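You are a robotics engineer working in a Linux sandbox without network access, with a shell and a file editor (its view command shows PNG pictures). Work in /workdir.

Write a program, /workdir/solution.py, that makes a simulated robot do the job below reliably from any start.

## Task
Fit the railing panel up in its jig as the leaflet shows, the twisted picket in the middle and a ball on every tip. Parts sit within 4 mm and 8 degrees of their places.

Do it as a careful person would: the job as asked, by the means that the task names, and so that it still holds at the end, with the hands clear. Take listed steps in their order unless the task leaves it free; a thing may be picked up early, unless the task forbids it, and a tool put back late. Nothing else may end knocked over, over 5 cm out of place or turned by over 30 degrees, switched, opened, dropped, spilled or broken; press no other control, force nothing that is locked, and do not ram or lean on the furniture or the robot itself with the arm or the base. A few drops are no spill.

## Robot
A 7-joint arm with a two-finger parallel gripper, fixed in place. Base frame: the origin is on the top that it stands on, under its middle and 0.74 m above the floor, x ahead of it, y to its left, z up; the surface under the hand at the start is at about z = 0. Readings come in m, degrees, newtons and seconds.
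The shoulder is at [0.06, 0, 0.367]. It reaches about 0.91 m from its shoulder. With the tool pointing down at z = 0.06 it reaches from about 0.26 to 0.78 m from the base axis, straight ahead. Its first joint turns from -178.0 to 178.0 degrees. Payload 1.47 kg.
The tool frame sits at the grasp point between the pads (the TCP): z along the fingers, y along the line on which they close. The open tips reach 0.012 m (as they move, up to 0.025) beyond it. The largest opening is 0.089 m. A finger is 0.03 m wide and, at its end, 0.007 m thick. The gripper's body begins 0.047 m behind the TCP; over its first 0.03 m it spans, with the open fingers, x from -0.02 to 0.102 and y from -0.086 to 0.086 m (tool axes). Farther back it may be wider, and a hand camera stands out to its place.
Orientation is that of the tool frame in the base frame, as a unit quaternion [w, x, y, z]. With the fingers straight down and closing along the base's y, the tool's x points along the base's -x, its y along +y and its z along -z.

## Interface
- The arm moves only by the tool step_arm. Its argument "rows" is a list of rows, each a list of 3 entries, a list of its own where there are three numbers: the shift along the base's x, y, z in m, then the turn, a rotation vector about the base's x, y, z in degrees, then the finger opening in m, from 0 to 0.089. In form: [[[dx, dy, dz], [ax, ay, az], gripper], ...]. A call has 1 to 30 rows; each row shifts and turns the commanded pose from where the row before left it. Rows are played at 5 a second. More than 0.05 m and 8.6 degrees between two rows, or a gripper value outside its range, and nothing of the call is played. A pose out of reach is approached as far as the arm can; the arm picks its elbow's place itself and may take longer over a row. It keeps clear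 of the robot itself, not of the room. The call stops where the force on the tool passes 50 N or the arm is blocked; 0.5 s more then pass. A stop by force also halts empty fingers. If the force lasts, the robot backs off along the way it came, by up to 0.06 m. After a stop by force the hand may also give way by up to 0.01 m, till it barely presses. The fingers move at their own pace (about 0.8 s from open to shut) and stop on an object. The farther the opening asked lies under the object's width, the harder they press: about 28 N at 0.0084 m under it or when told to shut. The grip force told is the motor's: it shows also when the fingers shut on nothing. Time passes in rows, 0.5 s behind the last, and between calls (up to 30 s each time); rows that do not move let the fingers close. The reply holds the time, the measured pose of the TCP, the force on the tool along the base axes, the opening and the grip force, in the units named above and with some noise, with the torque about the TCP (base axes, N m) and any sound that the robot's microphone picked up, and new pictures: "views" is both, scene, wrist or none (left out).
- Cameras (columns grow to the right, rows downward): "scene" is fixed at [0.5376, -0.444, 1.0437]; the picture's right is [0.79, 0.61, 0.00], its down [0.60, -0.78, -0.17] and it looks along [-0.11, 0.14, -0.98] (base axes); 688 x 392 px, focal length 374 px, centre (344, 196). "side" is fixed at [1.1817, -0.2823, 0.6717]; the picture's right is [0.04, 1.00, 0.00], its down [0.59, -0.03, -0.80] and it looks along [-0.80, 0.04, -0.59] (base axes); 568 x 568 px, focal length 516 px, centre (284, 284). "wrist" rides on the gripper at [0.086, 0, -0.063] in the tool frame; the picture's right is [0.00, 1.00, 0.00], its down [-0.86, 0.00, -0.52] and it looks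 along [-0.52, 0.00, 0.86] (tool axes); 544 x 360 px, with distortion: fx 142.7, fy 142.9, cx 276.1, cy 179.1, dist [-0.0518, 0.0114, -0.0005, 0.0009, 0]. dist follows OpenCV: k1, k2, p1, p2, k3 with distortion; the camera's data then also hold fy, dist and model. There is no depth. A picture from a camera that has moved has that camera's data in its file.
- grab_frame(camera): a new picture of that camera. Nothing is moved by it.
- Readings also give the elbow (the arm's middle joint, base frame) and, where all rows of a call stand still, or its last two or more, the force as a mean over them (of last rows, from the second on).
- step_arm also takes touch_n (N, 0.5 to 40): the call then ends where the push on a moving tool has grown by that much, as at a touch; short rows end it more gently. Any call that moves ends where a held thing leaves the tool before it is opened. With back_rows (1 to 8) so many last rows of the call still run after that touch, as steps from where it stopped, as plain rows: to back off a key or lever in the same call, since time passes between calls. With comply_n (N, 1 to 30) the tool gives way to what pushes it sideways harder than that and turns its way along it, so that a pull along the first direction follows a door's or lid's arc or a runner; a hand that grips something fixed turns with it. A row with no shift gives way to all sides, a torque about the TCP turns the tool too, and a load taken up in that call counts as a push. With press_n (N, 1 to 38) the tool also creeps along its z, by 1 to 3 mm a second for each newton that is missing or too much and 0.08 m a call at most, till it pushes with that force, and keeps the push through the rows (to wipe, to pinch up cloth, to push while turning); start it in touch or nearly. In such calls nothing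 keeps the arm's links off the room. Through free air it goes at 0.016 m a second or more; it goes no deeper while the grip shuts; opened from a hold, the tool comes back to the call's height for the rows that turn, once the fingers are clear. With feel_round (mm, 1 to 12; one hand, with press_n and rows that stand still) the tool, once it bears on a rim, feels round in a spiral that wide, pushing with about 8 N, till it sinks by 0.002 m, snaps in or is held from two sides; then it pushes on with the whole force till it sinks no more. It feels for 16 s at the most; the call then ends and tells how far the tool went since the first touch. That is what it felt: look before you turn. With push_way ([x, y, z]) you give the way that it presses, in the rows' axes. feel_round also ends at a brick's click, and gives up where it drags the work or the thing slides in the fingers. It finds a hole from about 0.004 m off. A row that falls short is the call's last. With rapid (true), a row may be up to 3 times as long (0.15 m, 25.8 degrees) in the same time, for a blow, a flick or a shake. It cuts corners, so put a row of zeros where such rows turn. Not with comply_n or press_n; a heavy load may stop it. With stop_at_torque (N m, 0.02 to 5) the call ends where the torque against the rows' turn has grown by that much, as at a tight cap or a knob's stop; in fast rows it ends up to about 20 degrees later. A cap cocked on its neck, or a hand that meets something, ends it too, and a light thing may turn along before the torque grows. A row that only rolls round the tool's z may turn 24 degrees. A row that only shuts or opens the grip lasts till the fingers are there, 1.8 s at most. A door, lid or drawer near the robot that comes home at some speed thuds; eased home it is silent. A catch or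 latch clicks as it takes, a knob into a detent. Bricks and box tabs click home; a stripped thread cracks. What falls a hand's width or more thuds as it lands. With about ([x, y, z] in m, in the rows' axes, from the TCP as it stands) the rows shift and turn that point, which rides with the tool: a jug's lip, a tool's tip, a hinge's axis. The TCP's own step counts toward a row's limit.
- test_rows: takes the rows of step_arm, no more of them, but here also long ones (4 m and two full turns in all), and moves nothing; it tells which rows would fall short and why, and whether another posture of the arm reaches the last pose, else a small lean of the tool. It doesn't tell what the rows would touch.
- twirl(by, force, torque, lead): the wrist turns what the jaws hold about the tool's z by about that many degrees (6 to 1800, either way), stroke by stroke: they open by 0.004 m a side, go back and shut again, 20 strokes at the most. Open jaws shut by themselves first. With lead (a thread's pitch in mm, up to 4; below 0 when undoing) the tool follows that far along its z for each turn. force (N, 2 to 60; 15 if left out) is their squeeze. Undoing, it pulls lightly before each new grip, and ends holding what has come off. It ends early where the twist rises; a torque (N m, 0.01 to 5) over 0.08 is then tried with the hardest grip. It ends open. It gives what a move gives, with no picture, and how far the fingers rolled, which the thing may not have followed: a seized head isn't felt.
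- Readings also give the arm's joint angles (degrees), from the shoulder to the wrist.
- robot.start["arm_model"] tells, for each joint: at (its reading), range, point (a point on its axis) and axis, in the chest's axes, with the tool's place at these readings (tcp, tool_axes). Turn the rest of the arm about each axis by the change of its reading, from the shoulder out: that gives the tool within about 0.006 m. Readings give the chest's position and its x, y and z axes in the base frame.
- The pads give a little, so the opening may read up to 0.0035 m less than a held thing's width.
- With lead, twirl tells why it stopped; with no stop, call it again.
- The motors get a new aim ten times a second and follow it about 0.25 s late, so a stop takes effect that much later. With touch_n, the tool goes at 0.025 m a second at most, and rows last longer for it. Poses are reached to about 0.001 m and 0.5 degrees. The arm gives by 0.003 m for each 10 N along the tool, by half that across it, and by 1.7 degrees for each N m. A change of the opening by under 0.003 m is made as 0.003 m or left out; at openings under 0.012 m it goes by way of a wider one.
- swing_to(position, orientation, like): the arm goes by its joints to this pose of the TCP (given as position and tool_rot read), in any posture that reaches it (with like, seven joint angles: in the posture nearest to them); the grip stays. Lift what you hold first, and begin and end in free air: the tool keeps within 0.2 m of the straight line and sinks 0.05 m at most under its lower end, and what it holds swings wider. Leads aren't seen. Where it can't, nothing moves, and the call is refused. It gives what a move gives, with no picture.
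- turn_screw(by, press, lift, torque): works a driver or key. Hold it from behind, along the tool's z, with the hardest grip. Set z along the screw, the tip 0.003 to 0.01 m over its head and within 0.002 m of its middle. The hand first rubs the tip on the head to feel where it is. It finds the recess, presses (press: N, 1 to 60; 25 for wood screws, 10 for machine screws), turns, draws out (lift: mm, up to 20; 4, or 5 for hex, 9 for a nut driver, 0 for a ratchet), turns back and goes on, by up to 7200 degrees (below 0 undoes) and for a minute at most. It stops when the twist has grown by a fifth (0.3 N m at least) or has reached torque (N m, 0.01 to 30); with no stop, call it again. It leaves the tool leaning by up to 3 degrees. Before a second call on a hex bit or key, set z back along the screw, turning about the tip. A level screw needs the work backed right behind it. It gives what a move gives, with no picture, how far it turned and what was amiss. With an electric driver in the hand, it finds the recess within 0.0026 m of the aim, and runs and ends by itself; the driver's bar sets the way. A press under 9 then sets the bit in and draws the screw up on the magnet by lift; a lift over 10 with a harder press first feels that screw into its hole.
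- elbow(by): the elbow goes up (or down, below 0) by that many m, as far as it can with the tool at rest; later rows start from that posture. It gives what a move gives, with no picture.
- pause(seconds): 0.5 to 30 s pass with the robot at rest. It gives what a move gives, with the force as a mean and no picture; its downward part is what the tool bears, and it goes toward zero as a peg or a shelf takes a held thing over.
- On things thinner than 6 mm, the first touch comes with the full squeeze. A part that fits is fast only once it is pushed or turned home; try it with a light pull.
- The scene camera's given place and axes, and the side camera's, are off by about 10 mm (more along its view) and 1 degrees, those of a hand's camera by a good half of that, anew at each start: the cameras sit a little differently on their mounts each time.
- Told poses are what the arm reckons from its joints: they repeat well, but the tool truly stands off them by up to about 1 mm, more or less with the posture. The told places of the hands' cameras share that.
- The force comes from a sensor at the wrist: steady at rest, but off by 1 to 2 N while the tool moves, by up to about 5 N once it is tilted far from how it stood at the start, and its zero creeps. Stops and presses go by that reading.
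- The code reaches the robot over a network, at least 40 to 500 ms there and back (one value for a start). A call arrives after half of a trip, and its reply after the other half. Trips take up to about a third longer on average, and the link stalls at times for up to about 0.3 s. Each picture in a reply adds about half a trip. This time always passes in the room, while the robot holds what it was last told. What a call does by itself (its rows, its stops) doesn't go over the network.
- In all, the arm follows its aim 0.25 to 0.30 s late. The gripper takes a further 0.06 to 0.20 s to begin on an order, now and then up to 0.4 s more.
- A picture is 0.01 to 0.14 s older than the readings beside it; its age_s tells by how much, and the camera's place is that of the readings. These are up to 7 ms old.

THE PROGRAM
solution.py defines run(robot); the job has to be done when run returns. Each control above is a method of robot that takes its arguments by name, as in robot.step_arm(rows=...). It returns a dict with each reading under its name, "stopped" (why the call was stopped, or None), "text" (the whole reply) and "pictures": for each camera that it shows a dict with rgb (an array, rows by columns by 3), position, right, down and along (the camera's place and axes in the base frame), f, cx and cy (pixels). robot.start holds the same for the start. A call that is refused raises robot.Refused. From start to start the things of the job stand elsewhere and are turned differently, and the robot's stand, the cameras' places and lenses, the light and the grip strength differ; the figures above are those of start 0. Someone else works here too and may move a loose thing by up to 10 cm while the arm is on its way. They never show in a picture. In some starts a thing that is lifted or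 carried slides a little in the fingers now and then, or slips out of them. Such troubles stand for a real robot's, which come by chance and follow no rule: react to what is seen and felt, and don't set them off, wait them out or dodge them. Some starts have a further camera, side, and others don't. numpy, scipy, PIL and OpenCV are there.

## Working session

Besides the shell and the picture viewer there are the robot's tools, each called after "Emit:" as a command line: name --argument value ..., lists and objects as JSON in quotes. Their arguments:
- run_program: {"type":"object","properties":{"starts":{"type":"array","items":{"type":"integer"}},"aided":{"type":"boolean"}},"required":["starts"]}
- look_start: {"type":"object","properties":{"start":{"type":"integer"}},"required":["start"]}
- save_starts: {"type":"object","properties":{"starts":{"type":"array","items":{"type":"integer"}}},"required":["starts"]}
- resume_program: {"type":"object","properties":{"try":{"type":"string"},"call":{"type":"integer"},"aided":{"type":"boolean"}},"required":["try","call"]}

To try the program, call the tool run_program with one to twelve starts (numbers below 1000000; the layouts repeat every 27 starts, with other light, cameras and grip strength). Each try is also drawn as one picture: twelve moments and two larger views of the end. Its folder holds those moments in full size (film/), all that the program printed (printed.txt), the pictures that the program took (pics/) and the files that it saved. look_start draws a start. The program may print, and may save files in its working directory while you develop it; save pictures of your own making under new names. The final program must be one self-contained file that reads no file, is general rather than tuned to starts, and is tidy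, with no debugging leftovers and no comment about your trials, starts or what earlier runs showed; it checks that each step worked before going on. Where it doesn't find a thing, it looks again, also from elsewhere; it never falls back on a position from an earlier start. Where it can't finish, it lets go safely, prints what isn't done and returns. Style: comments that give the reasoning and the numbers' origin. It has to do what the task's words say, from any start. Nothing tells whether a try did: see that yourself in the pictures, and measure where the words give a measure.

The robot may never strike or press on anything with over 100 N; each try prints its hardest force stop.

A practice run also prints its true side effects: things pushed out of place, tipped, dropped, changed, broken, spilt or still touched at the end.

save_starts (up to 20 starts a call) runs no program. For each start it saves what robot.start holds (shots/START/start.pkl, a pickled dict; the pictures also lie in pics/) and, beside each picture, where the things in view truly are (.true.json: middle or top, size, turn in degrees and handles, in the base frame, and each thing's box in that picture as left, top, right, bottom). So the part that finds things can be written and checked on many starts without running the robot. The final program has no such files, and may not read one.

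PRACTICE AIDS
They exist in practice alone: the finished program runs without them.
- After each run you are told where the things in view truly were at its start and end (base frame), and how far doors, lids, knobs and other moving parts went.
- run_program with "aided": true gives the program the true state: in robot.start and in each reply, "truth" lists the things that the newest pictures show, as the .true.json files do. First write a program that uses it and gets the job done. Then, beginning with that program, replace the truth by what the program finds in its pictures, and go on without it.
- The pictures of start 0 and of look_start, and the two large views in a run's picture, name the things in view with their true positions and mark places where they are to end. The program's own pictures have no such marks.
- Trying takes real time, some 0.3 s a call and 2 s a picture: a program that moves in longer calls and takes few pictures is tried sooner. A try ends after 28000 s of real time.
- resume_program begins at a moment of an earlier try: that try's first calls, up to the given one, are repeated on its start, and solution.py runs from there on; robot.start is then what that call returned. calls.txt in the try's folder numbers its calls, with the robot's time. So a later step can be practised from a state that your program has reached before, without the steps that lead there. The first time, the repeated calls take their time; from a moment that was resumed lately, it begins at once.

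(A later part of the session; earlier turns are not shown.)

```bash
cd /workdir; sed -n 1,312p dev/src/40_job.py
```

```text
# --------------------------------------------------------------------------------------------
# The job
# --------------------------------------------------------------------------------------------

# The leaflet's steps: a part and its hole, counted from the middle and away from the robot.
# Large balls come before their small neighbours stand in the way of the fingers.
STEPS = ((TUBE, 0), (POST, 2), (POST, -2), (PLAIN, -1), (TWISTED, 0), (PLAIN, 1), (SHOE, 1), (SHOE, -1),
         (FLAT, 0), (LARGE, -2), (LARGE, 2), (SMALL, -1), (SMALL, 0), (SMALL, 1))
FITTED_AT = {TUBE: 0.018, FLAT: 0.172, SHOE: TUBE_TOP, LARGE: FLAT_TOP, SMALL: FLAT_TOP,
             **dict.fromkeys(BARS, 0.098)}

# Where to look from: the TCP along, across and over the jig's middle, then yaw and lean.
FIRST_LOOK = (-0.03, 0, 0.28, 180, 20)
JIG_LOOKS = ((0, -0.055, 0.09, 270), (0.06, 0, 0.08, 180), (0, 0.055, 0.09, 90), (-0.06, 0, 0.08, 0))
TABLE_LOOKS = ((0, -0.04, 0.28, 180, 20), (0.17, 0.08, 0.28, 180, 25), (0.17, -0.12, 0.28, 180, 25),
               (0.24, 0.06, 0.28, 90, 20), (-0.04, 0.02, 0.28, 90, 20))
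RACK_LOOKS = ((-0.2, -0.03, 0.26, 180), (-0.2, -0.06, 0.26, 135), (-0.19, -0.03, 0.26, 0))
PLACE_LOOKS = ((0, 0.27, 90), (0.04, 0.28, 90), (-0.07, 0.25, 90, -15))  # level with a hole
# Each look round is shifted against the one before, so that what was hidden shows.
LOOK_SHIFTS = ((0, 0, 0), (0.04, -0.04, 0.02), (-0.02, 0.03, 0))

# Spots to try, in steps along and across the jig, when a part does not go in where it was aimed.
PECKS = ((0, 0), (1, 0), (-1, 0), (0, 1), (0, -1), (2, 0), (-2, 0))


class Job:
    def __init__(self, robot):
        self.robot, self.arm = robot, Arm(robot)
        self.eye = Eye(self.arm.pose, robot.start["pictures"]["wrist"])
        self.jig = self.jig_views = self.survey = self.clutter = self.first_clutter = None
        self.fitted, self.loose = set(), []  # steps that are done; things still to be fitted
        self.held = None  # the thing in the jaws, with its pose in the tool's frame
        self.way_back = []  # that thing's poses on its way back to where it was taken
        self.laid = None  # the thing that was last set down
        self.spots_used = []  # where things were set down since a part was last fitted
        self.under_way = None  # the step that has been begun and is not yet seen to be done
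        self.failures = []  # things, and grips on them, that came to nothing
        self.look_shifts = cycle(LOOK_SHIFTS)

    @property
    def open_steps(self):
        return [step for step in STEPS if step not in self.fitted]

    def in_panel(self, kind, hole):
        return Thing(kind, self.jig @ Pose([PITCH * hole, 0, FITTED_AT[kind]]))

    def panel(self, steps):
        return [Thing(JIG, self.jig), *(self.in_panel(*step) for step in steps)]

    def room(self, without=None, steps=None):
        """The free space with those steps done; by default, as things stand."""
        things = self.panel(steps or self.fitted) + [thing for thing in self.loose if thing is not without]
        return Room(self.arm, self.survey, np.maximum(self.clutter, self.survey.heights(things)))

    def over_jig(self, u, v, z, yaw, lean=0):
        return self.jig @ Pose([u, v, z], hand(yaw, lean))

    # ---- Looking ---------------------------------------------------------------------------

    def view(self):
        return View(self.eye, self.arm.reply["pictures"]["wrist"], self.arm.pose.p, self.arm.width)

    def look(self, *goals):
        self.arm.travel(*goals, rest=2, views="wrist")
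        return self.view()

    def look_from(self, places, shift=(0, 0, 0)):
        """Views from places over the jig, with nothing in the way between them."""
        views = []
        for place in places:
            self.arm.swing(self.arm.drawn_in(self.over_jig(*place).moved(shift)))
            views.append(self.look())
        return views

    def find_jig(self):
        """Look where the fixed cameras show a blue plate, then all round; calibrate on the plate."""
        fixed = [Picture(picture) for name, picture in self.robot.start["pictures"].items() if name != "wrist"]
        hints = sorted((plate for picture in fixed for plate in blue_plates(picture)), key=lambda plate: plate[0])
        spots = [pose.p for misfit, pose in hints if misfit < 0.15]
        spots += [turn(EZ, heading(self.arm.pose.p) + angle) @ [0.45, 0, 0] for angle in (0, 40, -40, 80, -80)]
        self.arm.opening = 0.089  # Wide open, the fingers hide the least.
        for spot in spots:
            self.arm.rise(0.42)
            self.arm.swing(Pose(spot, hand(heading(spot) + 180)).at(0.4), stride=360)
            plates = blue_plates(self.look())
            if not plates or plates[0][0] > 0.1:
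                continue
            self.jig = plates[0][1]
            views = self.jig_views = self.look_from([FIRST_LOOK])
            self.eye.wood = wood_colour(views[0], self.jig)
            self.jig = min(blue_plates(views[0]) + plates[:1], key=lambda plate: plate[0])[1]
            self.arm.swing(self.over_jig(*JIG_LOOKS[0]).at(0.2))
            views += self.look_from(JIG_LOOKS)
            self.jig, support = calibrate(views, self.jig)
            if support > 0.5:
                return
        raise Mishap("the jig was not found")

    def failures_on(self, thing):
        return sum(alike(failed.kind) is alike(thing.kind) and np.linalg.norm(failed.middle - thing.middle) < 0.02
                   for failed, _ in self.failures)

    def look_round(self, credit=0.0):
        """Find all the parts that are not yet fitted, and what else is in the way.

        `credit` is added to the scores: what is accepted on credit is still checked from close by.
        """
        self.arm.opening = 0.089
        self.arm.rise(0.28)  # over all that stands on the table
        views = self.look_from(TABLE_LOOKS + RACK_LOOKS, self.jig.R @ next(self.look_shifts))
        first = self.first_clutter is None
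        if first:  # Views from afar settle the plate's direction best.
            self.jig = calibrate(self.jig_views + views[:len(TABLE_LOOKS)], self.jig)[0]
            self.jig_views.clear()
        survey = self.survey = Survey(views, self.jig)
        wanted = Counter(alike(kind) for kind, _ in self.open_steps)
        panel, before, self.loose = self.panel(self.fitted), self.loose, []

        def add(found):
            for thing in found:
                # What stood there at the first look and was no part then is less likely to be one now.
                old = 0 if first else np.mean(survey.under(self.first_clutter, thing.points) > 0)
                thing.score += credit - 0.03 * self.failures_on(thing) - 0.15 * old
            chosen = select(found, wanted, self.loose + panel[1:])
            wanted.subtract(alike(thing.kind) for thing in chosen)
            self.loose += chosen

        add([survey.still_there(thing, panel + before) for thing in before])
        if wanted[POST] + wanted[PLAIN]:
            add(Survey(views[-4:], self.jig).standing_bars(self.jig([-0.26, 0, 0]), panel + self.loose))
        pickets = {bar: twistedness(views[-4:-1], bar) for bar in self.loose if bar.kind is PLAIN and bar.on_end}
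        # Plain pickets reach 0.03, the twisted one 0.075 or more.
        if max(pickets.values(), default=0) > 0.04 and all(thing.kind is not TWISTED for thing in panel + self.loose):
            max(pickets, key=pickets.get).kind = TWISTED
        for kinds in (RAILS, BARS):
            kinds = [kind for kind in kinds if wanted[alike(kind)]]
            if kinds:
                add(survey.long_parts(kinds, panel + self.loose))
        add([thing for kind in FITTINGS if wanted[kind] for thing in survey.fittings(kind, panel + self.loose)])
        for kind in (LARGE, SMALL):
            if wanted[kind] and (FLAT, 0) in self.fitted:
                add(survey.on_rail(kind, self.in_panel(FLAT, 0), panel + self.loose))
        clutter = survey.clutter(panel + self.loose)
        self.clutter = np.maximum(clutter, survey.racks(panel + self.loose))
        if first:
            self.first_clutter = clutter

    def inspect(self, step):
        """Look at a step's place and note whether its part is in. Returns the part if it is perched there."""
        (kind, hole), thing, views = step, self.in_panel(*step), []
        others = [bar for bar in self.panel(self.fitted - {step}) if bar.kind in BARS and kind not in RAILS
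                  and not bar.meets(thing.pose.at(0.1).p)]
        self.arm.opening = 0.06
        self.fitted.add(step)
        for place in PLACE_LOOKS:
            self.cruise(self.over_jig(PITCH * hole, *place))
            views.append(self.look())
            if is_in_place(views[-1], thing, others):
                return None
        self.fitted.discard(step)
        return perched(views, thing, others)

    def find(self, kind):
        """A loose part of that kind. Of the pickets, the one nearest the base, as the rest hem it in."""
        for credit in (None, 0, 0.08, 0.16):
            if credit is not None:
                self.look_round(credit)
            found = [thing for thing in self.loose if alike(thing.kind) is alike(kind)]
            if found:
                return self.laid if self.laid in found else min(found, key=lambda thing: np.hypot(*thing.middle[:2]))
        return None

    # ---- Taking and leaving ----------------------------------------------------------------

    def cruise(self, goal):
        first, second, posture = self.room().route(goal, self.held)
        self.arm.travel(first)
        self.arm.swing(second, posture)
        if np.linalg.norm(second.p - goal.p) > MM:
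            self.arm.travel(goal)

    def rank(self, thing, options, room, way=None):
        """Grips, or rakes that go that way, with their costs, the cheapest first. A touch costs 100."""
        costs, poses = zip(*options)
        paths = [[pose.moved(back * retreat(thing, pose)) for back in (0.12, 0.06)]
                 + (way_out(thing, pose)[::3] if way is None else [pose, pose.moved(RAKE * way)]) for pose in poses]
        openings = [open_width(thing, pose.R) if way is None else 0 for pose in poses]
        costs = costs + 100 * np.maximum(1 - room.ease_along(paths, openings), 0)
        for _, failed in self.failures:  # The fingers come down in the same place when the hand is turned round.
            costs += [40 * (np.linalg.norm(pose.p - failed.p) < 0.02
                            and np.abs(np.diag(pose.R.T @ failed.R)[1:]).min() > 0.9) for pose in poses]
        return sorted(zip(costs, poses), key=lambda option: option[0])

    def choose_grip(self, thing):
        """A slanted grip for a fallen thing if there is room for one, or else one from above, with its cost.

        A bar is first laid out by its middle, where the jaws can tell whether it is twisted.
        """
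        room = self.room(without=thing)
        if not thing.upright and (thing.kind in FITTINGS or thing.kind in BARS and thing is self.laid):
            cost, pose = self.rank(thing, slanted_grips(thing), room)[0]
            if cost < 30:
                return cost, pose
        cost, pose = self.rank(thing, grips(thing), room)[0]
        return (cost, pose) if cost < 200 else (np.inf, None)

    def track(self, view, thing, pose, whole=True):
        """Check in a close view that the thing is still there, and correct the tool's pose to suit."""
        others = [other for other in self.loose if other.distance(thing.middle) < 0.1]
        seen = fit_closely(view, thing, others)
        turned = seen.on_edge != thing.on_edge
        if whole and (turned or thing.kind in FITTINGS):
            # From close by the true posture fits better by 0.2 or more, and a wrong one by 0.12 at the most.
            rival = seen if turned else other_posture(view, seen, others)
            if rival.score > (0.6 if turned else max(seen.score + 0.18, LEAST_SCORE[thing.kind])):
                self.loose.append(rival)
                self.failures[-1] = (thing, Pose())  # The grip is not to blame.
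                raise Misjudged(f"the {thing.kind.name} rests otherwise than it seemed")
        # Between the fingers a silver ball scores as little as 0.3; bare table scores under 0.1.
        if (turned or seen.score < 0.22 or np.linalg.norm(seen.middle - thing.middle) > 0.012
                or thing.kind in RAILS and seen.upright and holes_match([view], seen) < 0.35):
            raise Mishap(f"the {thing.kind.name} is not where it was")
        if thing.kind in BARS and thing.upright:  # Seen end on, it is placed worse than from afar.
            return thing, pose
        spin = turn(EZ, 0 if thing.on_end else heading(seen.axis) - heading(thing.axis))
        return seen, top_grip(seen, spin @ pose.R).moved(spin @ (pose.p - top_grip(thing, pose.R).p))

    def approach(self, thing, pose):
        """Go to 40 mm short of a pose at a thing, looking on the way, since someone may move it."""
        self.failures.append((thing, pose))
        self.cruise(pose.moved(0.12 * retreat(thing, pose)))
        self.loose.remove(thing)
        for distance in (0.12, 0.06):
            thing, pose = self.track(self.look(pose.moved(distance * retreat(thing, pose))), thing, pose)
        self.arm.settle(pose.moved(0.04 * retreat(thing, pose)))
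        return thing, pose

    def rake(self, thing):
        """Draw a thing out to where the jaws fit round it. Returns False if there is no way to."""
        arm, room = self.arm, self.room(without=thing)
        options = [(cost + 20 * i, pose, way) for i, way in enumerate(room.ways_to_rake(thing))
                   for cost, pose in self.rank(thing, rakes(thing, way), room, way)[:1] if cost < 130]
        if not options:
            return False
        _, pose, way = min(options, key=lambda option: option[0])
        arm.opening = 0.06  # Shut fingers would hide it.
        thing, pose = self.approach(thing, pose)
        arm.jaws(0)
        arm.feel(pose.p + 0.003 * EZ - arm.aim.p, 4, step=4 * MM) or arm.feel(-0.02 * EZ, 3)
        arm.go(arm.aim.moved(RAKE * way), step=4 * MM, press_n=7, push_way=[0, 0, -1])
        arm.aim = arm.pose
        arm.travel(arm.aim.moved(0.05 * retreat(thing, pose)), step=0.015)
        self.look_round()
        return True

    def fetch(self, thing, pose):
        """Take a thing up with the tool at about that pose."""
        arm, known = self.arm, thing is self.laid
        arm.opening = open_width(thing, pose.R)
        thing, pose = self.approach(thing, pose)
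        arm.feel(-0.04 * retreat(thing, pose), 5, step=4 * MM, rest=2, views="wrist")
        if np.linalg.norm(arm.pose.p - pose.p) > 0.005:
            raise Mishap(f"the fingers met something beside the {thing.kind.name}")
        if np.linalg.norm(self.track(self.view(), thing, pose, whole=False)[1].p - arm.pose.p) > 0.006:
            raise Mishap(f"the {thing.kind.name} is not between the fingers")
        # 8.4 mm under the width gives the full squeeze. A bar may slide on to its thinner end,
        # and a rail that lies askew may turn on edge.
        arm.jaws(grip_width(thing, pose.R) - 0.012 if thing.kind in FITTINGS else 0)
        self.held, path = self.identify(thing, known), way_out(thing, arm.aim)
        self.way_back = [pose @ self.held.pose for pose in path[::-1]]
        self.failures = [(failed, grip) for failed, grip in self.failures if failed.distance(thing.middle) > 0.02]
        arm.follow(path[1:-1])
        arm.travel(path[-1], step=0.012)
        self.check_hold()
        if thing.kind in RAILS and arm.width < thing.kind.width - 0.005:
            self.held = turned_on_edge(self.held)
            self.way_back = [pose @ self.held.pose for pose in path[::-1]]

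    def identify(self, thing, known):
        """What the jaws hold, going by its width, with its pose in the tool's frame."""
        width, kind, grip = self.arm.width, thing.kind, self.arm.pose.inv() @ thing.pose
        # The twist is 16 mm wide. In the rack the pads may end above it, so there the pictures count, too.
        if alike(kind) is PLAIN and not (known or kind is TWISTED and thing.on_end):
            kind = TWISTED if width > 0.0135 else PLAIN
        if kind in BARS and grip.R[2, 2] > 0:  # The end nearer the hand becomes the top.
            grip = grip @ Pose(R=turn(EY, 180))
        held = squared(Thing(kind, grip))
        # A shoe may be caught by its neck, the twisted picket by its plain end and a leaning rail on edge.
        most = 0.02 if kind in RAILS and not thing.upright else {SHOE: 0.009, TWISTED: 0.005}.get(kind, 0.0035)
        if not self.arm.holds or not -0.003 < grip_width(held, np.eye(3)) - width < most:
            raise Mishap(f"the jaws closed to {width / MM:.0f} mm, which is no {kind.name}")
        return held

    def check_hold(self):
        if not self.arm.holds:
            raise Mishap(f"the {self.held.kind.name} slipped out")

    def measure(self):
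        """Update where the held thing sits. Returns False if the picture does not bear it out.

        Between the pads it can sink, and swing about the jaws' line; along that line they keep it centred.
        """
        view = self.look()
        self.check_hold()
        # A bar is seen nearly end on, which tells nothing of how far it has sunk.
        seen = refine_held(view, self.held, (1.5, 0.5, 0.5 if self.held.kind in BARS else 3, 0.3, 3, 0.5))
        if seen.score > 0.45:
            self.held.pose = seen.pose.moved((self.held.middle - seen.middle) * EY)
        return seen.score > 0.45
```

```bash
cd /workdir; sed -n 376,575p dev/src/40_job.py; cat dev/t61.py
```

```text
    # ---- Fitting ---------------------------------------------------------------------------

    def holding(self, position, yaw):
        """The tool's pose that holds the part upright at that place, turned so against the jig."""
        return Pose(position, self.jig.R @ turn(EZ, yaw)) @ self.held.pose.inv()

    def insert(self, goal, yaw, step, slack):
        """Lower a rail or bar to its place; it is in if it comes within `slack` of the full depth.

        It starts 28 mm up, for 20 mm of engagement and room for what it may have sunk in the jaws.
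        """
        arm, home = self.arm, self.holding(goal, yaw)
        for peck in PECKS:
            above = home.moved(self.jig.R @ [*(step * np.array(peck)), 0.028])
            arm.settle(above)
            arm.feel(-0.036 * EZ, 8)
            self.check_hold()
            if arm.pose.p[2] < home.p[2] + slack:
                return True
            arm.travel(arm.aim.at(above.p[2]), step=0.01)
        return False

    def fit_rail(self, goal, _):
        # A rail fits either way round: it keeps the way that is nearer.
        yaw = 180 * round(heading(self.jig.R.T @ self.arm.aim.R @ self.held.axis) / 180)
        self.cruise(self.holding(goal + 0.04 * EZ, yaw))
        measured = self.measure()
        # The jig leaves the tube about 1 mm of play; the tips' tapers leave the flat rail more.
        fitted = self.insert(goal, yaw, *((1.2 * MM, 0.006) if self.held.kind is TUBE else (1.5 * MM, 0.009)))
        if not (fitted or measured):
            raise Mishap(f"the {self.held.kind.name} sits badly in the jaws")
        return fitted

    def fit_bar(self, goal, attempt):
        # A bar that was reared has the camera down beside it, and the wrist far out to that side.
        arm, yaws = self.arm, (0, 90, 270, 180)
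        paths = [[self.holding(goal + z * EZ, yaw) for z in (0.07, 0)] for yaw in yaws]
        yaw = yaws[np.argmax(np.minimum(self.room().ease_along(paths, arm.width + 0.014), 1))]
        # Its foot shows well only against bare wood: look at it in a lane beside the jig.
        side = {90: 1, 270: -1}.get(yaw, np.sign(self.jig.inv()(arm.aim.p)[1]) * (-1) ** attempt)
        self.cruise(self.holding(goal + self.jig.R @ [0, 0.06 * side, 0.07], yaw))
        self.measure()
        # It may have sunk by up to the 45 mm that the pads overlap it: feel that on the tube, beside the hole.
        beside = self.jig.R @ [-0.014 if self.jig.inv()(goal)[0] > 0.01 else 0.014, 0, TUBE_TOP - JIG_TOP]
        on_tube = self.holding(goal + beside, yaw)
        arm.travel(on_tube.moved(0.05 * EZ))
        touched = arm.feel(-0.06 * EZ, 3, step=2.5 * MM)
        self.check_hold()
        if not touched:
            raise Mishap("the tube rail is not under the bar")
        sunk = arm.pose.p[2] - on_tube.p[2]
        arm.travel(arm.aim.moved(0.012 * EZ), step=0.01)
        if sunk > 0.005:  # Then the picture was read wrongly, too.
            self.held.pose = self.held.pose @ Pose(-sunk * EZ)
            return False
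        return self.insert(goal, yaw, 2.5 * MM, 0.009)

    def fit_round(self, goal, _):
        """Put a shoe or ball on a tip. Its hole is square: turn it under a light push until it drops."""
        arm, tip = self.arm, Pose(goal).at(TIP).p
        self.cruise(self.holding(tip + 0.065 * EZ, 30))
        self.measure()
        on_tip = self.holding(tip, 30)
        # A shoe is led down until the hand's body, 47 mm behind the TCP, is 3 mm over the tips; it slides the rest.
        lowest = TIP + 0.003 - min((on_tip.R @ [x, 0, -0.047])[2] for x in (-0.02, 0.102))
        for peck in PECKS[:5]:
            above = on_tip.moved(self.jig.R @ [*(2 * MM * np.array(peck)), 0.006])
            arm.settle(above)
            arm.feel(-0.018 * EZ, 2)
            # Askew, it sinks 2 to 3 mm on the taper; in line, a ball sinks 12 mm and a shoe on and on.
            for _ in range(3):
                left = 110 - rotvec(arm.pose.R @ on_tip.R.T)[2]
                if left < 10:
                    break
                if arm.pose.p[2] > on_tip.p[2] - 0.006 and any(
                        arm.twist(self.held.pose.p, left / 2) for _ in range(2)):
                    arm.twist(self.held.pose.p, -4)
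                arm.feel((lowest - arm.aim.p[2]) * EZ, 7)
                self.check_hold()
                if arm.pose.p[2] < on_tip.p[2] - 0.008:
                    return True
            arm.travel(arm.aim.at(above.p[2] + 0.004), step=0.01)
        return False

    def fit(self):
        """Fit the held part at the first open step of its kind, measuring it anew after each failure."""
        kind = self.held.kind
        step = next((step for step in self.open_steps if step[0] is kind), None)
        if not step:
            raise Mishap(f"no {kind.name} is wanted")
        self.under_way = step
        how = self.fit_rail if kind in RAILS else self.fit_bar if kind in BARS else self.fit_round
        if not any(how(self.in_panel(*step).pose.p, attempt) for attempt in range(4)):
            raise Mishap(f"the {kind.name} does not go in")
        self.fitted.add(step)
        self.spots_used.clear()
        self.release()
        self.confirm(step)

    def confirm(self, step):
        self.under_way = step
        self.inspect(step)
        if step not in self.fitted:
            raise Mishap(f"the {step[0].name} is not in its place")
        self.under_way = None

    def clear_round(self, thing):
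        """Move away the nearest part that hems a thing in. Returns False if there is none to move."""
        for other in sorted(self.loose, key=lambda other: thing.distance(other.middle)):
            if other is not thing and other.kind in FITTINGS and thing.distance(other.middle) < 0.1:
                cost, pose = self.choose_grip(other)
                if cost < 100:
                    self.fetch(other, pose)
                    self.set_down(avoid=thing)
                    return True
        return False

    def advance(self):
        """Handle one part. Returns False if the part that is due cannot be found."""
        kind, awkward = self.open_steps[0][0], []
        if len(self.fitted) == 1:
            # Standing bars will be in the arm's way: set right what leans or lies, and fetch far fittings nearer.
            awkward = [thing for thing in self.loose if thing.kind in (FLAT, *FITTINGS) and not thing.upright
                       or thing.kind in FITTINGS and not self.is_handy(thing, self.room(thing, STEPS))]
        thing = min(awkward, key=lambda thing: np.hypot(*thing.middle[:2])) if awkward else self.find(kind)
        if not thing:
            return False
        cost, pose = self.choose_grip(thing)
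        if cost + 40 * self.failures_on(thing) > 110 and not (thing.kind in BARS and thing.on_end):
            remedies = (self.clear_round, self.rake) if thing.kind in FITTINGS else (self.rake, self.clear_round)
            if any(remedy(thing) for remedy in remedies):
                return True
        if not pose:
            self.failures.append((thing, Pose()))
            self.loose.remove(thing)
            raise Mishap(f"the {thing.kind.name} is out of reach")
        self.fetch(thing, pose)
        if awkward or not can_fit(self.held):
            self.set_down()
        else:
            self.fit()
        return True

    def take_stock(self):
        """After a mishap. A part that fell over its place may have gone in, or be perched there."""
        self.recover()
        self.laid = self.under_way and self.inspect(self.under_way)
        if self.under_way in self.fitted:
            self.under_way = None
        self.look_round()
        if self.laid:
            self.loose.append(self.laid)

    def build(self):
        self.find_jig()
        self.look_round()
        troubled = False
        # The panel takes 14 parts; the rest of the rounds are for moving parts and for mishaps.
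        for _ in range(60):
            try:
                if troubled:
                    self.take_stock()
                troubled = False
                if not self.open_steps:
                    # The balls only sit on their tips: see that none has been brushed off since.
                    for step in STEPS[-5:]:
                        self.confirm(step)
                    return
                if not self.advance():
                    return
            except Mishap as mishap:
                print("Trying again:", mishap)
                troubled = troubled or not isinstance(mishap, Misjudged)

    def withdraw(self):
        """Put back what is held, if that can be done, and take the hand clear."""
        for move in (self.recover, lambda: self.arm.rise(0.36)):
            try:
                move()
            except (Mishap, self.robot.Refused) as trouble:
                print("While withdrawing:", trouble)


def run(robot):
    job = Job(robot)
    try:
        job.build()
    except (Mishap, robot.Refused) as trouble:
        print("Stopped:", trouble)
    job.withdraw()
    if job.open_steps:
        print("Not fitted:", ", ".join(kind.name for kind, _ in job.open_steps))
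    else:
        print("The panel is fitted up.")
# held rails: error in the plane for several priors
from lib import *
import os
res={}
for run in sorted(os.listdir('/workdir/runs')):
    if run[:3]<'037' or not os.path.exists(f'/workdir/runs/{run}/cal.pkl'): continue
    L,mk,eye,jig=loadjob(run)
    for i,l in enumerate(L):
        if l['tag']=='measure' and 'rail' in l['held'][0]:
            n,p,R=l['held']; h=Thing(BYNAME[n],Pose(p,R)); v=mk(l); tr=[t for t in truth(l) if t.kind is h.kind]
            if not tr: continue
            c=np.array(tr[0].t['centre']); out=[]
            e0=(v.tool(h.middle)-c)*1000
            for k,s in enumerate((3,1.5,1,.5)):
                seen=refine_held(v,h,(1.5,.5,s,.3,3,.5)); m=seen.middle*[1,0,1]+h.middle*[0,1,0]; e=(v.tool(m)-c)*1000
                out.append('%4.1f %4.1f (%4.1f %.2f)'%(e[0],e[2],(m-h.middle)[2]*1000,seen.score)); res.setdefault((n,s),[]).append(e[0])
            res.setdefault((n,0),[]).append(e0[0])
            if max(abs(res[n,s][-1]) for s in (3,1.5,1,.5,0))>1.4: print(run[:3],run[9:],i,n[:4],'prior %4.1f %4.1f |'%(e0[0],e0[2]),' | '.join(out),flush=True)
    del L
for k,v in sorted(res.items()): print(k,len(v),'mean %.2f rms %.2f max %.1f'%(np.mean(v),np.sqrt(np.mean(np.square(v))),np.abs(v).max()))
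```

```bash
cd /workdir; cat dev/src/38_room.py; cat dev/debug.py; cat dev/opt.py
```

```text
# --------------------------------------------------------------------------------------------
# Keeping clear
# --------------------------------------------------------------------------------------------

# Spheres along the forearm: how far back from the wrist, and how far it bows out to the right there.
FOREARM = ((0, -0.01), (0, 0.02), (0.05, 0), (0.05, 0.04), (0.1, 0.02), (0.1, 0.065), (0.15, 0.065), (0.2, 0.05),
           (0.25, 0.02), (0.3, 0))
RAKE = 0.07  # how far a hemmed-in thing is drawn out: the hand's half width


@lru_cache(maxsize=None)
def hand_spheres(opening):
    """The hand as spheres in the tool's frame: x, y, z, radius, and the room to leave round each.

    The sizes are the data sheet's; the fingers' linkage draws in as they shut.
    """
    inner, tip = opening / 2, tip_reach(opening)
    spheres = []
    for side in (-1, 1):
        spheres += [(x, side * (inner + r), tip - back, r, 0.004) for x in (-0.01, 0, 0.01)
                    for back, r in ((0.005, 0.004), (0.015, 0.005), (0.027, 0.006))]
        spheres += [(0, side * (inner + 0.008), tip - 0.045, 0.014, 0.008),
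                    (0, side * (0.7 * inner + 0.035), -0.066, 0.02, 0.01)]
    spheres += [(x, y, -0.063, 0.017, 0.01) for x in (0.03, 0.06, 0.086) for y in (-0.015, 0.015)]
    spheres += [(0.06, 0, -0.11, 0.03, 0.01)] + [(0, 0, z, 0.043, 0.015) for z in (-0.11, -0.15, -0.19, -0.23, -0.27)]
    return np.array(spheres)


class Room:
    """The free space over the table."""

    LEVELS = np.arange(0.005, 0.275, 0.005)

    def __init__(self, arm, survey, heights):
        self.arm, self.survey = arm, survey
        # For each level, how far it is across the table to something that rises so high.
        self.across = np.array([distance_to(heights > level - 0.003).astype(np.float16) for level in self.LEVELS])

    def clearance(self, points):
        over = np.maximum(points[..., 2, None] - self.LEVELS, 0)
        return np.hypot(np.moveaxis(self.survey.under(self.across, points), 0, -1), over).min(-1)

    def ease(self, postures, opening, held=None, landing=False):
        """For each posture of the arm: 1 or more with room to spare, 0 at a touch, -9 out of reach."""
        joints, axes, tcp, tool = self.arm.chain(postures)
        spheres = np.array([hand_spheres(width) for width in np.broadcast_to(opening, len(tcp)).round(3)])
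        if held:
            spheres = np.hstack([spheres, [[(*point, 0.002, 0.01) for point in held.points[::3]]] * len(tcp)])
        forearm = np.stack([joints[:, 4] - back * axes[:, 4] - bow * axes[:, 5] for back, bow in FOREARM], 1)
        centres = np.hstack([tcp[:, None] + spheres[..., :3] @ tool.transpose(0, 2, 1), forearm])
        radii, margins = np.vstack([spheres[0, :, 3:], [(0.044, 0.02)] * len(FOREARM)]).T
        # Only the finger tips may come down to the table, and only to take or leave something.
        above = np.where((radii < 0.01) & landing, np.inf, centres[..., 2])
        leeway = self.arm.leeway(postures)
        return np.min([
            ((np.minimum(self.clearance(centres), above) - radii) / margins).min(1),
            np.where(leeway > 0, leeway / 7, -9),
            # A wall stands 0.5 m to the jig's left, and a pole 0.2 m behind the shoulder.
            (0.43 - self.survey.jig.inv()(centres)[..., 1].max(1)) / 0.03,
            (np.sum((joints[:, 3] - joints[:, 1]) * np.cross(axes[:, 1], EZ), 1) + 0.14) / 0.04], 0)

    def ease_along(self, paths, opening):
        """The least ease on each of some short paths of the tool, which have equally many poses."""
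        postures, ease = None, np.inf
        for poses in zip(*paths):
            postures = self.arm.postures(poses, postures)
            ease = np.minimum(ease, self.ease(postures, opening, landing=True))
        return ease

    def route(self, goal, held):
        """Up, across and down, no higher than needed, since a part that slips falls that far.

        Returns the two upper corners and the posture at the second.
        """
        arm, routes, last = self.arm, [], self.arm.postures([goal])[0]
        for z in np.arange(max(arm.aim.p[2], goal.p[2]), max(arm.aim.p[2], 0.38) + 0.001, 0.02):
            first, second = arm.drawn_in(arm.aim.at(z), arm.angles), arm.drawn_in(goal.at(z), last)
            up = arm.postures(between(arm.aim, first, 0.01, 6), arm.angles)
            down = arm.postures(between(second, goal, 0.01, 6), last)
            ease = self.ease(np.vstack([up, np.linspace(up[-1], down[0], 60), down]), arm.opening, held)
            # The two ends are given; the route has to be no worse than they are.
            routes.append((ease.min() - min(ease[0], ease[-1], 1), first, second, down[0]))
            if routes[-1][0] > -0.05:
                break
        return max(routes, key=lambda route: route[0])[1:]

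    def ways_to_rake(self, thing):
        """Directions in which a thing can be drawn towards open table within reach, the most promising first."""
        line = thing.line(15)

        def merit(way):
            end = (line + RAKE * way) * [1, 1, 0]
            blocked = np.mean(self.clearance(np.array([line + k * RAKE * way for k in (0.3, 0.65, 1)])) < 0.001)
            too_far = max(np.linalg.norm(end.mean(0)) - 0.78, 0)
            return np.minimum(self.clearance(end), 0.08).mean() - 0.3 * blocked - 2 * too_far

        ways = [turn(EZ, heading(thing.axis) + angle) @ EX
                for angle in range(0, 360, 30 if thing.kind in FITTINGS else 90)]
        return sorted((way for way in ways if merit(way) > merit(0 * way) + 0.005), key=merit, reverse=True)[:4]


def top_grip(thing, R, gap=0.0015):
    """The tool's pose to take a thing with those tool axes, the finger tips that far over its underside.

    A leaning hand takes it towards the low edge of the pads, which are 30 mm wide.
    """
    points = thing.points
    underside = points[np.linalg.norm((points - thing.middle)[:, :2], axis=1) < 0.03, 2].min()
    pose = Pose(thing.middle + 0.009 * R[2, 0] * R[:, 0], R)
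    if thing.kind in FITTINGS and abs(thing.axis @ R[:, 1]) > 0.8:  # end to end
        across = (points - thing.middle) @ R[:, 1]
        pose = pose.moved((across.min() + across.max()) / 2 * R[:, 1])
    lowest = pose([[x, 0, tip_reach(thing.kind.width)] for x in (-0.015, 0.015)])[:, 2].min()
    return pose.moved(R[:, 2] * max(underside + gap - lowest, 0) / R[2, 2])


def grips(thing):
    """Ways to take a thing from above, as (cost, tool pose). Cheap: no lean, camera facing the base."""
    leans, on_end = (0, 8, 16, 22, 28, 35, 42), thing.on_end
    if thing.kind in BARS and on_end:
        # By the upper 50 mm, the camera facing along the jig, clear of the rack's other bars.
        # The twisted picket is taken above its twist, on whose ridges the pads would not square it.
        spot = thing.pose([0, 0, 0.074 if thing.kind is TWISTED else 0.066])
        return [(lean, Pose(spot, hand(heading(thing.pose.R[:, 0]), lean))) for lean in leans]
    shifts = [0] if thing.kind in FITTINGS else [0, -0.03, 0.03]
    # What is thick enough can be taken with one finger over the jig.
    gaps = [0.0015] if thing.kind in (FLAT, PLAIN, TWISTED) else [0.0015, JIG_TOP + 0.0025]
    if thing.on_edge:  # It will be tipped over, one finger under it.
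        gaps = [0.015]
    offsets = [0]
    if thing.kind in FITTINGS:  # One that has fallen may be taken end to end, and a sphere askew.
        offsets = range(0, 180, 15) if on_end else [0, 90] if thing.kind is SHOE else [0, 90, -15, 15, -30, 30]
    options = []
    for offset, side, lean, shift, gap in product(offsets, (0, 180), leans + (-20,), shifts, gaps):
        yaw = offset + side + heading(thing.middle if on_end else thing.axis)
        facing = abs(wrap(yaw - heading(thing.middle) - 180))
        cost = abs(lean) + 0.1 * facing + 1000 * (abs(shift) + gap - gaps[0]) + 0.3 * abs(offset) * (not on_end)
        if facing < 160 or not on_end:
            options.append((cost, top_grip(thing, hand(yaw, lean), gap).moved(shift * thing.axis)))
    return options


def rakes(thing, way):
    """Where to set the shut fingers down to draw a thing that way: behind it, or else on top of it."""
    points, options = thing.points - thing.middle, []
    behind = np.max(points @ -way) + 0.004
    if thing.kind in FITTINGS:  # It is pushed low down, so that it slides and does not topple.
        places = [(0, behind, 0.012 - thing.middle[2]), (0, 0, points[:, 2].max())]
    else:
        top = np.max(points @ np.cross(thing.axis, unit(np.cross(EZ, thing.axis))))
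        places = product((0, -0.04, 0.04, -0.07, 0.07), [0, behind] if abs(way @ thing.axis) < 0.5 else [0], [top])
    for (shift, back, height), yaw, lean in product(places, range(0, 360, 90), (0, -20, 20, 35, 50)):
        R = hand(heading(way) + yaw, lean)
        # The corner of the tips that is lowest, or else foremost.
        corner = min((R @ [x, y, tip_reach(0)] for x in (-0.015, 0.015) for y in (-0.007, 0.007)),
                     key=lambda corner: corner @ (EZ - 0.01 * way))
        spot = thing.middle + shift * thing.axis + height * EZ - back * way
        options.append((0.5 * abs(lean) + 400 * abs(shift) + 25 * (not back), Pose(spot - corner, R)))
    return options


def slanted_grips(thing):
    """Ways to take a fallen thing so that it can be turned on end.

    The quarter turn is split as 55 and -35 degrees of lean: more of either meets the table.
    """
    axis = thing.pose.R[:, 2]
    if axis[2] < -0.8:  # a shoe on its head
        return [(0.1 * abs(offset), top_grip(thing, hand(heading(thing.middle) + 180 + offset, 50)))
                for offset in range(-120, 121, 30)]
    if thing.kind in BARS:  # either end may become the top
        return [(0, top_grip(thing, hand(heading(end * axis), 55)).moved(0.068 * end * axis)) for end in (-1, 1)]
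    return [(0, top_grip(thing, hand(heading(axis), 55)))]


def way_out(thing, pose):
    """The tool's path as it lifts a thing that it took at that pose.

    A bar that is taken by one end would swing in the pads: it is reared with its foot on the table.
    """
    if thing.kind not in BARS or pose.R[2, 2] < -0.65:
        return [pose, pose.moved(0.04 * retreat(thing, pose))]
    up = thing.axis * np.sign(thing.axis @ (pose.p - thing.middle))
    foot = thing.middle - 0.09 * up
    turns = [turn(unit(np.cross(up, EZ)), angle) for angle in np.linspace(0, np.degrees(np.arccos(up[2])), 10)]
    path = [Pose(pose.p, R @ pose.R).at((foot + R @ (pose.p - foot))[2]) for R in turns]
    return path + [path[-1].moved(0.04 * EZ)]


def grip_width(thing, R):
    """How wide a thing is between the jaws of a tool with those axes."""
    if thing.kind in RAILS or abs(thing.axis @ R[:, 1]) > 0.8:
        return np.ptp(thing.points @ R[:, 1])
    return thing.kind.width


def open_width(thing, R):
    """Room to spare on each side: 6 mm beside the rails, which may lie close, and 8 mm or more elsewhere."""
    return grip_width(thing, R) + (0.012 if thing.kind in RAILS else 0.02 if thing.kind in BARS else 0.016)


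def retreat(thing, pose):
    """The way back from a grip: along the fingers, but straight up from the rack."""
    return EZ if thing.kind in BARS and thing.upright else -pose.R[:, 2]


def squared(held):
    """A thing in the tool's frame once the jaws have centred it and squared it to the pads."""
    kind, R = held.kind, held.pose.R
    # Friction holds a rail that is rolled by over 13 degrees as it is, and so a fitting taken end to end.
    if abs(R[1, 2]) < (0.22 if kind in RAILS else 0.8):
        z = unit(R[:, 2] * [1, 0, 1])
        R = np.column_stack([np.cross(EY, z), EY, z])
    pose = Pose(held.middle - R @ kind.solids[0].middle, R)
    across = Thing(kind, pose).points[:, 1]
    return Thing(kind, pose.moved(-(across.min() + across.max()) / 2 * EY))


def turned_on_edge(held):
    """A rail in the tool's frame once it has rolled on until its faces lie against the pads."""
    x, z = unit(held.axis * [1, 0, 1]), np.copysign(1, held.pose.R[1, 2]) * EY
    sunk = 0.01 * abs(held.pose.R[2, 2])  # Its low edge swings down: the arm feels it 8 mm lower after 50 degrees.
    return Thing(held.kind, Pose(held.middle * [1, 0, 1] + sunk * EZ, np.column_stack([x, np.cross(z, x), z])))


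def upright_lean(held):
    """The lean of the hand that brings the held thing upright."""
    x, _, z = hand(0) @ held.pose.R[:, 2]
    return -np.degrees(np.arctan2(x, z))


def can_stand(held):
    """The hand can lean from -39 to 47 degrees; a shoe is squat, and drops on its foot from 40 degrees off."""
    return abs(held.pose.R[1, 2]) < 0.2 and (-55 if held.kind is SHOE else -39) < upright_lean(held) < 47


def can_fit(held):
    """A fitting is turned on its tip, which a hand that leans far cannot do between its neighbours."""
    return can_stand(held) and (held.kind not in FITTINGS or -8 < upright_lean(held) < 25)


def setting_axes(held):
    """Tool axes at yaw 0 for setting the held thing down: on end if the hand can lean that far."""
    if held.kind in RAILS:  # On its narrow side the tube tips over from 34 degrees on.
        x, _, z = hand(0) @ held.axis
        return turn(EX, 44 if abs(held.pose.R[1, 2]) > 0.8 else 0) @ hand(0, np.degrees(np.arctan(z / x)))
    if abs(held.pose.R[1, 2]) > 0.8:
        return hand(0)
    lean = upright_lean(held)
    if not can_stand(held):
        lean -= np.sign(lean) * (80 if held.kind is LARGE else 90)
    # A shoe is so low that the camera would meet the table at more than -15 degrees.
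    return hand(0, max(lean, -15) if held.kind is SHOE else lean)


def tumbled(thing):
    """A thing as it comes to rest once it is let go: a rail falls flat, and a shoe on its foot or its side."""
    kind, spot, axis = thing.kind, thing.middle * [1, 1, 0], thing.axis
    if kind in RAILS:  # It pivots on its lowest edge.
        (_, half_width, half_height), (_, rise, level) = kind.solids[0].half, thing.pose.R[2]
        uphill = np.sign(rise) * unit(thing.pose.R[:, 1] * [1, 1, 0])
        shift = half_width * (1 - abs(level)) + half_height * abs(rise)
        return resting(kind, spot + shift * uphill, turn(EZ, heading(axis)))
    if kind is not SHOE:
        return thing
    if axis[2] > 0.7:  # It pivots on the edge of its flange.
        return resting(kind, spot - 0.015 * axis * [1, 1, 0], np.eye(3))
    return resting(kind, spot, lying(kind, heading(-axis)))


# ---- development only ----
import pickle, sys, time
np.set_printoptions(suppress=True, linewidth=170, precision=1)
JOINTS = open('joints.txt', 'w'); LOG = []; CALLS = [0]; OUT = open('dbg.txt', 'w'); DROP = globals().get('DROP', 0); RESUME = globals().get('RESUME')
_KINDS = {'tube': TUBE, 'flat': FLAT, 'post': POST, 'plain': PLAIN, 'twisted': TWISTED, 'shoe': SHOE, 'large': LARGE, 'small': SMALL}
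_print = print
def print(*a): _print(*a, file=OUT, flush=True); a[0].startswith('Trying') or _print(*a)
def _things(r):
    t = r.get('truth'); return (t['things'] if isinstance(t, dict) else t) or []
def _true(r, kind, p):
    ts = [t for t in _things(r) if any(k in t['name'] and alike(K) is alike(kind) for k, K in _KINDS.items())]
    return min(ts, key=lambda t: np.linalg.norm(np.array(t['centre']) - p)) if ts else None
def _centre(t):
    return t.pose([0, 0, {SHOE: .0115, LARGE: .026, SMALL: .0205}.get(t.kind, 0)])
def _err(r, t):
    tr = _true(r, t.kind, _centre(t))
    return '' if not tr else 'err%s tilt %s' % ((_centre(t) - tr['centre']) * 1000, tr['tilt'])
def _p(*a): _print('[c%d v%d]' % (CALLS[0], len(LOG) - 1), *a, file=OUT, flush=True)
def _d(t): return '%s%s%s %.2f' % (t.kind.name[:5], str(np.round(t.middle * 1000).astype(int)).replace('  ', ' '), '' if t.upright else '(z%.2f h%.0f)' % (t.pose.R[2, 2], heading(t.axis)), t.score)
def _pose(p): return '%s y%.0f l%.0f' % (np.round(p.p * 1000).astype(int), (heading(p.R[:, 1]) - 90) % 360, np.degrees(np.arcsin(p.R[2, 0]))) if p else None
def _pack(t): return t and (t.kind.name, t.pose.p, t.pose.R)
class _Robot:
    def __init__(s, r): s.r = r; s.start = r.start; s.Refused = r.Refused
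    def __getattr__(s, n):
        def f(**k):
            CALLS[0] += 1; r = getattr(s.r, n)(**k)
            if n == 'test_rows':
                return r
            _print(CALLS[0], n, '%.1f' % r['time'], np.round(np.array(r['position']) * 1000).astype(int), np.round(r['joint angles']).astype(int), np.round(np.array(r['joint angles']) - k['like']).astype(int) if 'like' in k else '', 'g%.1f' % (r['grip_width'] * 1000), file=JOINTS, flush=True)
            for l in r['text'].split('\n'):
                if (':' not in l or 'heard' in l or 'sound' in l) and l.strip(): _p('TEXT', n, l[:200])
            if r['stopped'] and 'touch_n' not in k and 'stop_at_torque' not in k: _p('STOP', n, r['stopped'][:100])
            return r
        return f
_iip = is_in_place
def is_in_place(view, thing, others):
    lean = 0.7 * (thing.kind in BARS); seen = refine([view], thing, [1.5, 1.5, 1, lean, lean, 0], (3, 2, 1.5), others=others); ok = _iip(view, thing, others)
    _p('   inplace' if ok else '   NOT IN PLACE', '%.2f' % seen.score, thing.kind.name, (seen.middle - thing.middle) * 1000); return ok
_Job = Job
class Job(_Job):
    def __init__(s, robot):
        if RESUME:
            robot.start.update({k: v for k, v in RESUME['start'].items() if k not in robot.start})
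            robot.start['pictures'] = robot.step_arm(rows=[[[0, 0, 0], [0, 0, 0], min(robot.start['grip_width'], .089)]], views='wrist')['pictures']
        super().__init__(_Robot(robot)); global JOB; JOB = s
        s.rng = np.random.default_rng(int(robot.start['pictures']['wrist']['rgb'].sum()) + int(DROP * 1000)); s.dropped = set()
    def view(s):
        r = s.arm.reply; f = sys._getframe(1)
        while f.f_code.co_name in ('look', '<listcomp>', 'look_from'): f = f.f_back
        LOG.append(dict(tag=f.f_code.co_name, pic=r['pictures']['wrist'], p=s.arm.pose.p, R=s.arm.pose.R, g=s.arm.width, truth=_things(r), q=r['joint angles'], elbow=r['elbow'], call=CALLS[0],
                        held=_pack(s.held), fitted=[(k.name, h) for k, h in s.fitted], loose=[_pack(t) for t in s.loose]))
        s.last = r
        return super().view()
    def find_jig(s):
        if RESUME:
            R = RESUME; s.jig = Pose(*R['jig']); s.eye.mount = Pose(*R['mount']); s.eye.wood = np.array(R['wood'], np.float32); s.first_clutter = np.zeros((400, 510))
            s.fitted = {st for st in STEPS if [st[0].name, st[1]] in R['fitted']}; s.arm.first_pose = Pose(*R['first'])
            s.arm.go(s.arm.aim.moved(-0.05 * s.arm.aim.R[:, 2]), step=0.015); return
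        super().find_jig(); _p('jig', s.jig.p * 1000, '%.2f' % heading(s.jig.R[:, 0]), 'mount', (s.eye.mount.p - s.eye.told.p) * 1000)
    def look_round(s, *a):
        t0 = time.process_time(); old = list(s.loose); super().look_round(*a)
        _p('ROUND %.0fs' % (time.process_time() - t0), 'kept %d of %d;' % (sum(t in s.loose for t in old), len(old)), 'missing %d;' % (len(s.open_steps) - len(s.loose)), '; '.join(_d(t) for t in s.loose if t not in old))
        seen = {}
        for l in LOG[-8:]: seen.update({(t['name'], tuple(t['centre'])): t for t in l['truth']})
        for t in seen.values():
            if any(k in t['name'] for k in _KINDS) and min([np.linalg.norm(_centre(x) - t['centre']) for x in s.loose + s.panel(s.fitted)]) > .006: _p('   UNSEEN', t['name'], t['centre'], t['yaw'], t['tilt'])
    def choose_grip(s, t):
        c, p = super().choose_grip(t); _p('FETCH t=%.0f' % s.arm.reply['time'], _d(t), 'cost %.0f' % c, _pose(p)); return c, p
    def approach(s, t, p):
        if sys._getframe(1).f_code.co_name == 'rake': _p('RAKE', _pose(p))
        return super().approach(t, p)
    def track(s, view, thing, pose, whole=True):
        seen = fit_closely(view, thing, [other for other in s.loose if other.distance(thing.middle) < 0.1]); LOG[-1]['thing'] = _pack(thing)
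        _p('   track %.2f' % seen.score, 'holes %.2f roll %.0f' % (holes_match([view], seen), np.degrees(np.arcsin(.9999 * seen.pose.R[2, 1]))) if thing.kind in RAILS else '', 'd', (seen.middle - thing.middle) * 1000, _err(s.last, seen))
        return super().track(view, thing, pose, whole)
    def identify(s, t, k):
        _p('   width %.1f' % (s.arm.width * 1000)); return super().identify(t, k)
    def look(s, *g):
        s.lv = super().look(*g); return s.lv
    def measure(s):
        h0 = Thing(s.held.kind, s.held.pose); g0 = h0.pose; ok = super().measure(); view = s.lv; g = s.held.pose; sup = refine_held(view, h0, (1.5, 0.5, 0.5 if h0.kind in BARS else 3, 0.3, 3, 0.5)).score
        _p('   held %.2f' % sup, 'd', (g.p - g0.p) * 1000, rotvec(g.R @ g0.R.T), _err(s.last, Thing(s.held.kind, view.tool @ g))); return ok
    def cruise(s, goal):
        if s.held and sys._getframe(1).f_code.co_name.startswith('fit') and s.held.kind not in s.dropped and s.rng.random() < DROP:
            s.dropped.add(s.held.kind); a, b, q = s.room().route(goal, s.held); s.arm.travel(a); q = s.arm.angles + s.rng.random() * (q - s.arm.angles)
            s.arm.swing(Pose(*[x[0] for x in s.arm.chain(q[None])[2:]]), q); s.arm.jaws(s.arm.width + .012); _p('DROP', s.held.kind.name, _pose(s.arm.pose)); raise Mishap('test drop')
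        super().cruise(goal)
    def set_down(s, avoid=None):
        t0 = time.process_time(); super().set_down(avoid); _p('LAID %.0fs' % (time.process_time() - t0), _d(s.laid))
    def check_hold(s):
        who = sys._getframe(1)
        if who.f_code.co_name in ('insert', 'fit_round', 'set_down', 'fit_bar'):
            l = who.f_locals; ref = l.get('home') or l.get('on_tip') or l.get('on_tube') or l.get('pose')
            _p('   %s' % who.f_code.co_name, l.get('peck', ''), 'dz %.1f' % ((s.arm.pose.p[2] - ref.p[2]) * 1000), _pose(s.arm.pose))
        super().check_hold()
_run = run
def run(robot):
    try: _run(robot)
    finally:
        _p('END t=%.0f cpu=%.0f' % (JOB.arm.reply['time'], time.process_time()))
        pickle.dump(LOG, open('log.pkl', 'wb')); a = JOB.arm
        if JOB.jig: pickle.dump(dict(jig=(JOB.jig.p, JOB.jig.R), mount=(JOB.eye.mount.p, JOB.eye.mount.R), wood=JOB.eye.wood, first=(a.first_pose.p, a.first_pose.R),
                                     start={k: robot.start[k] for k in ('arm_model', 'chest position')}), open('cal.pkl', 'wb'))
DROP = 0.0
```

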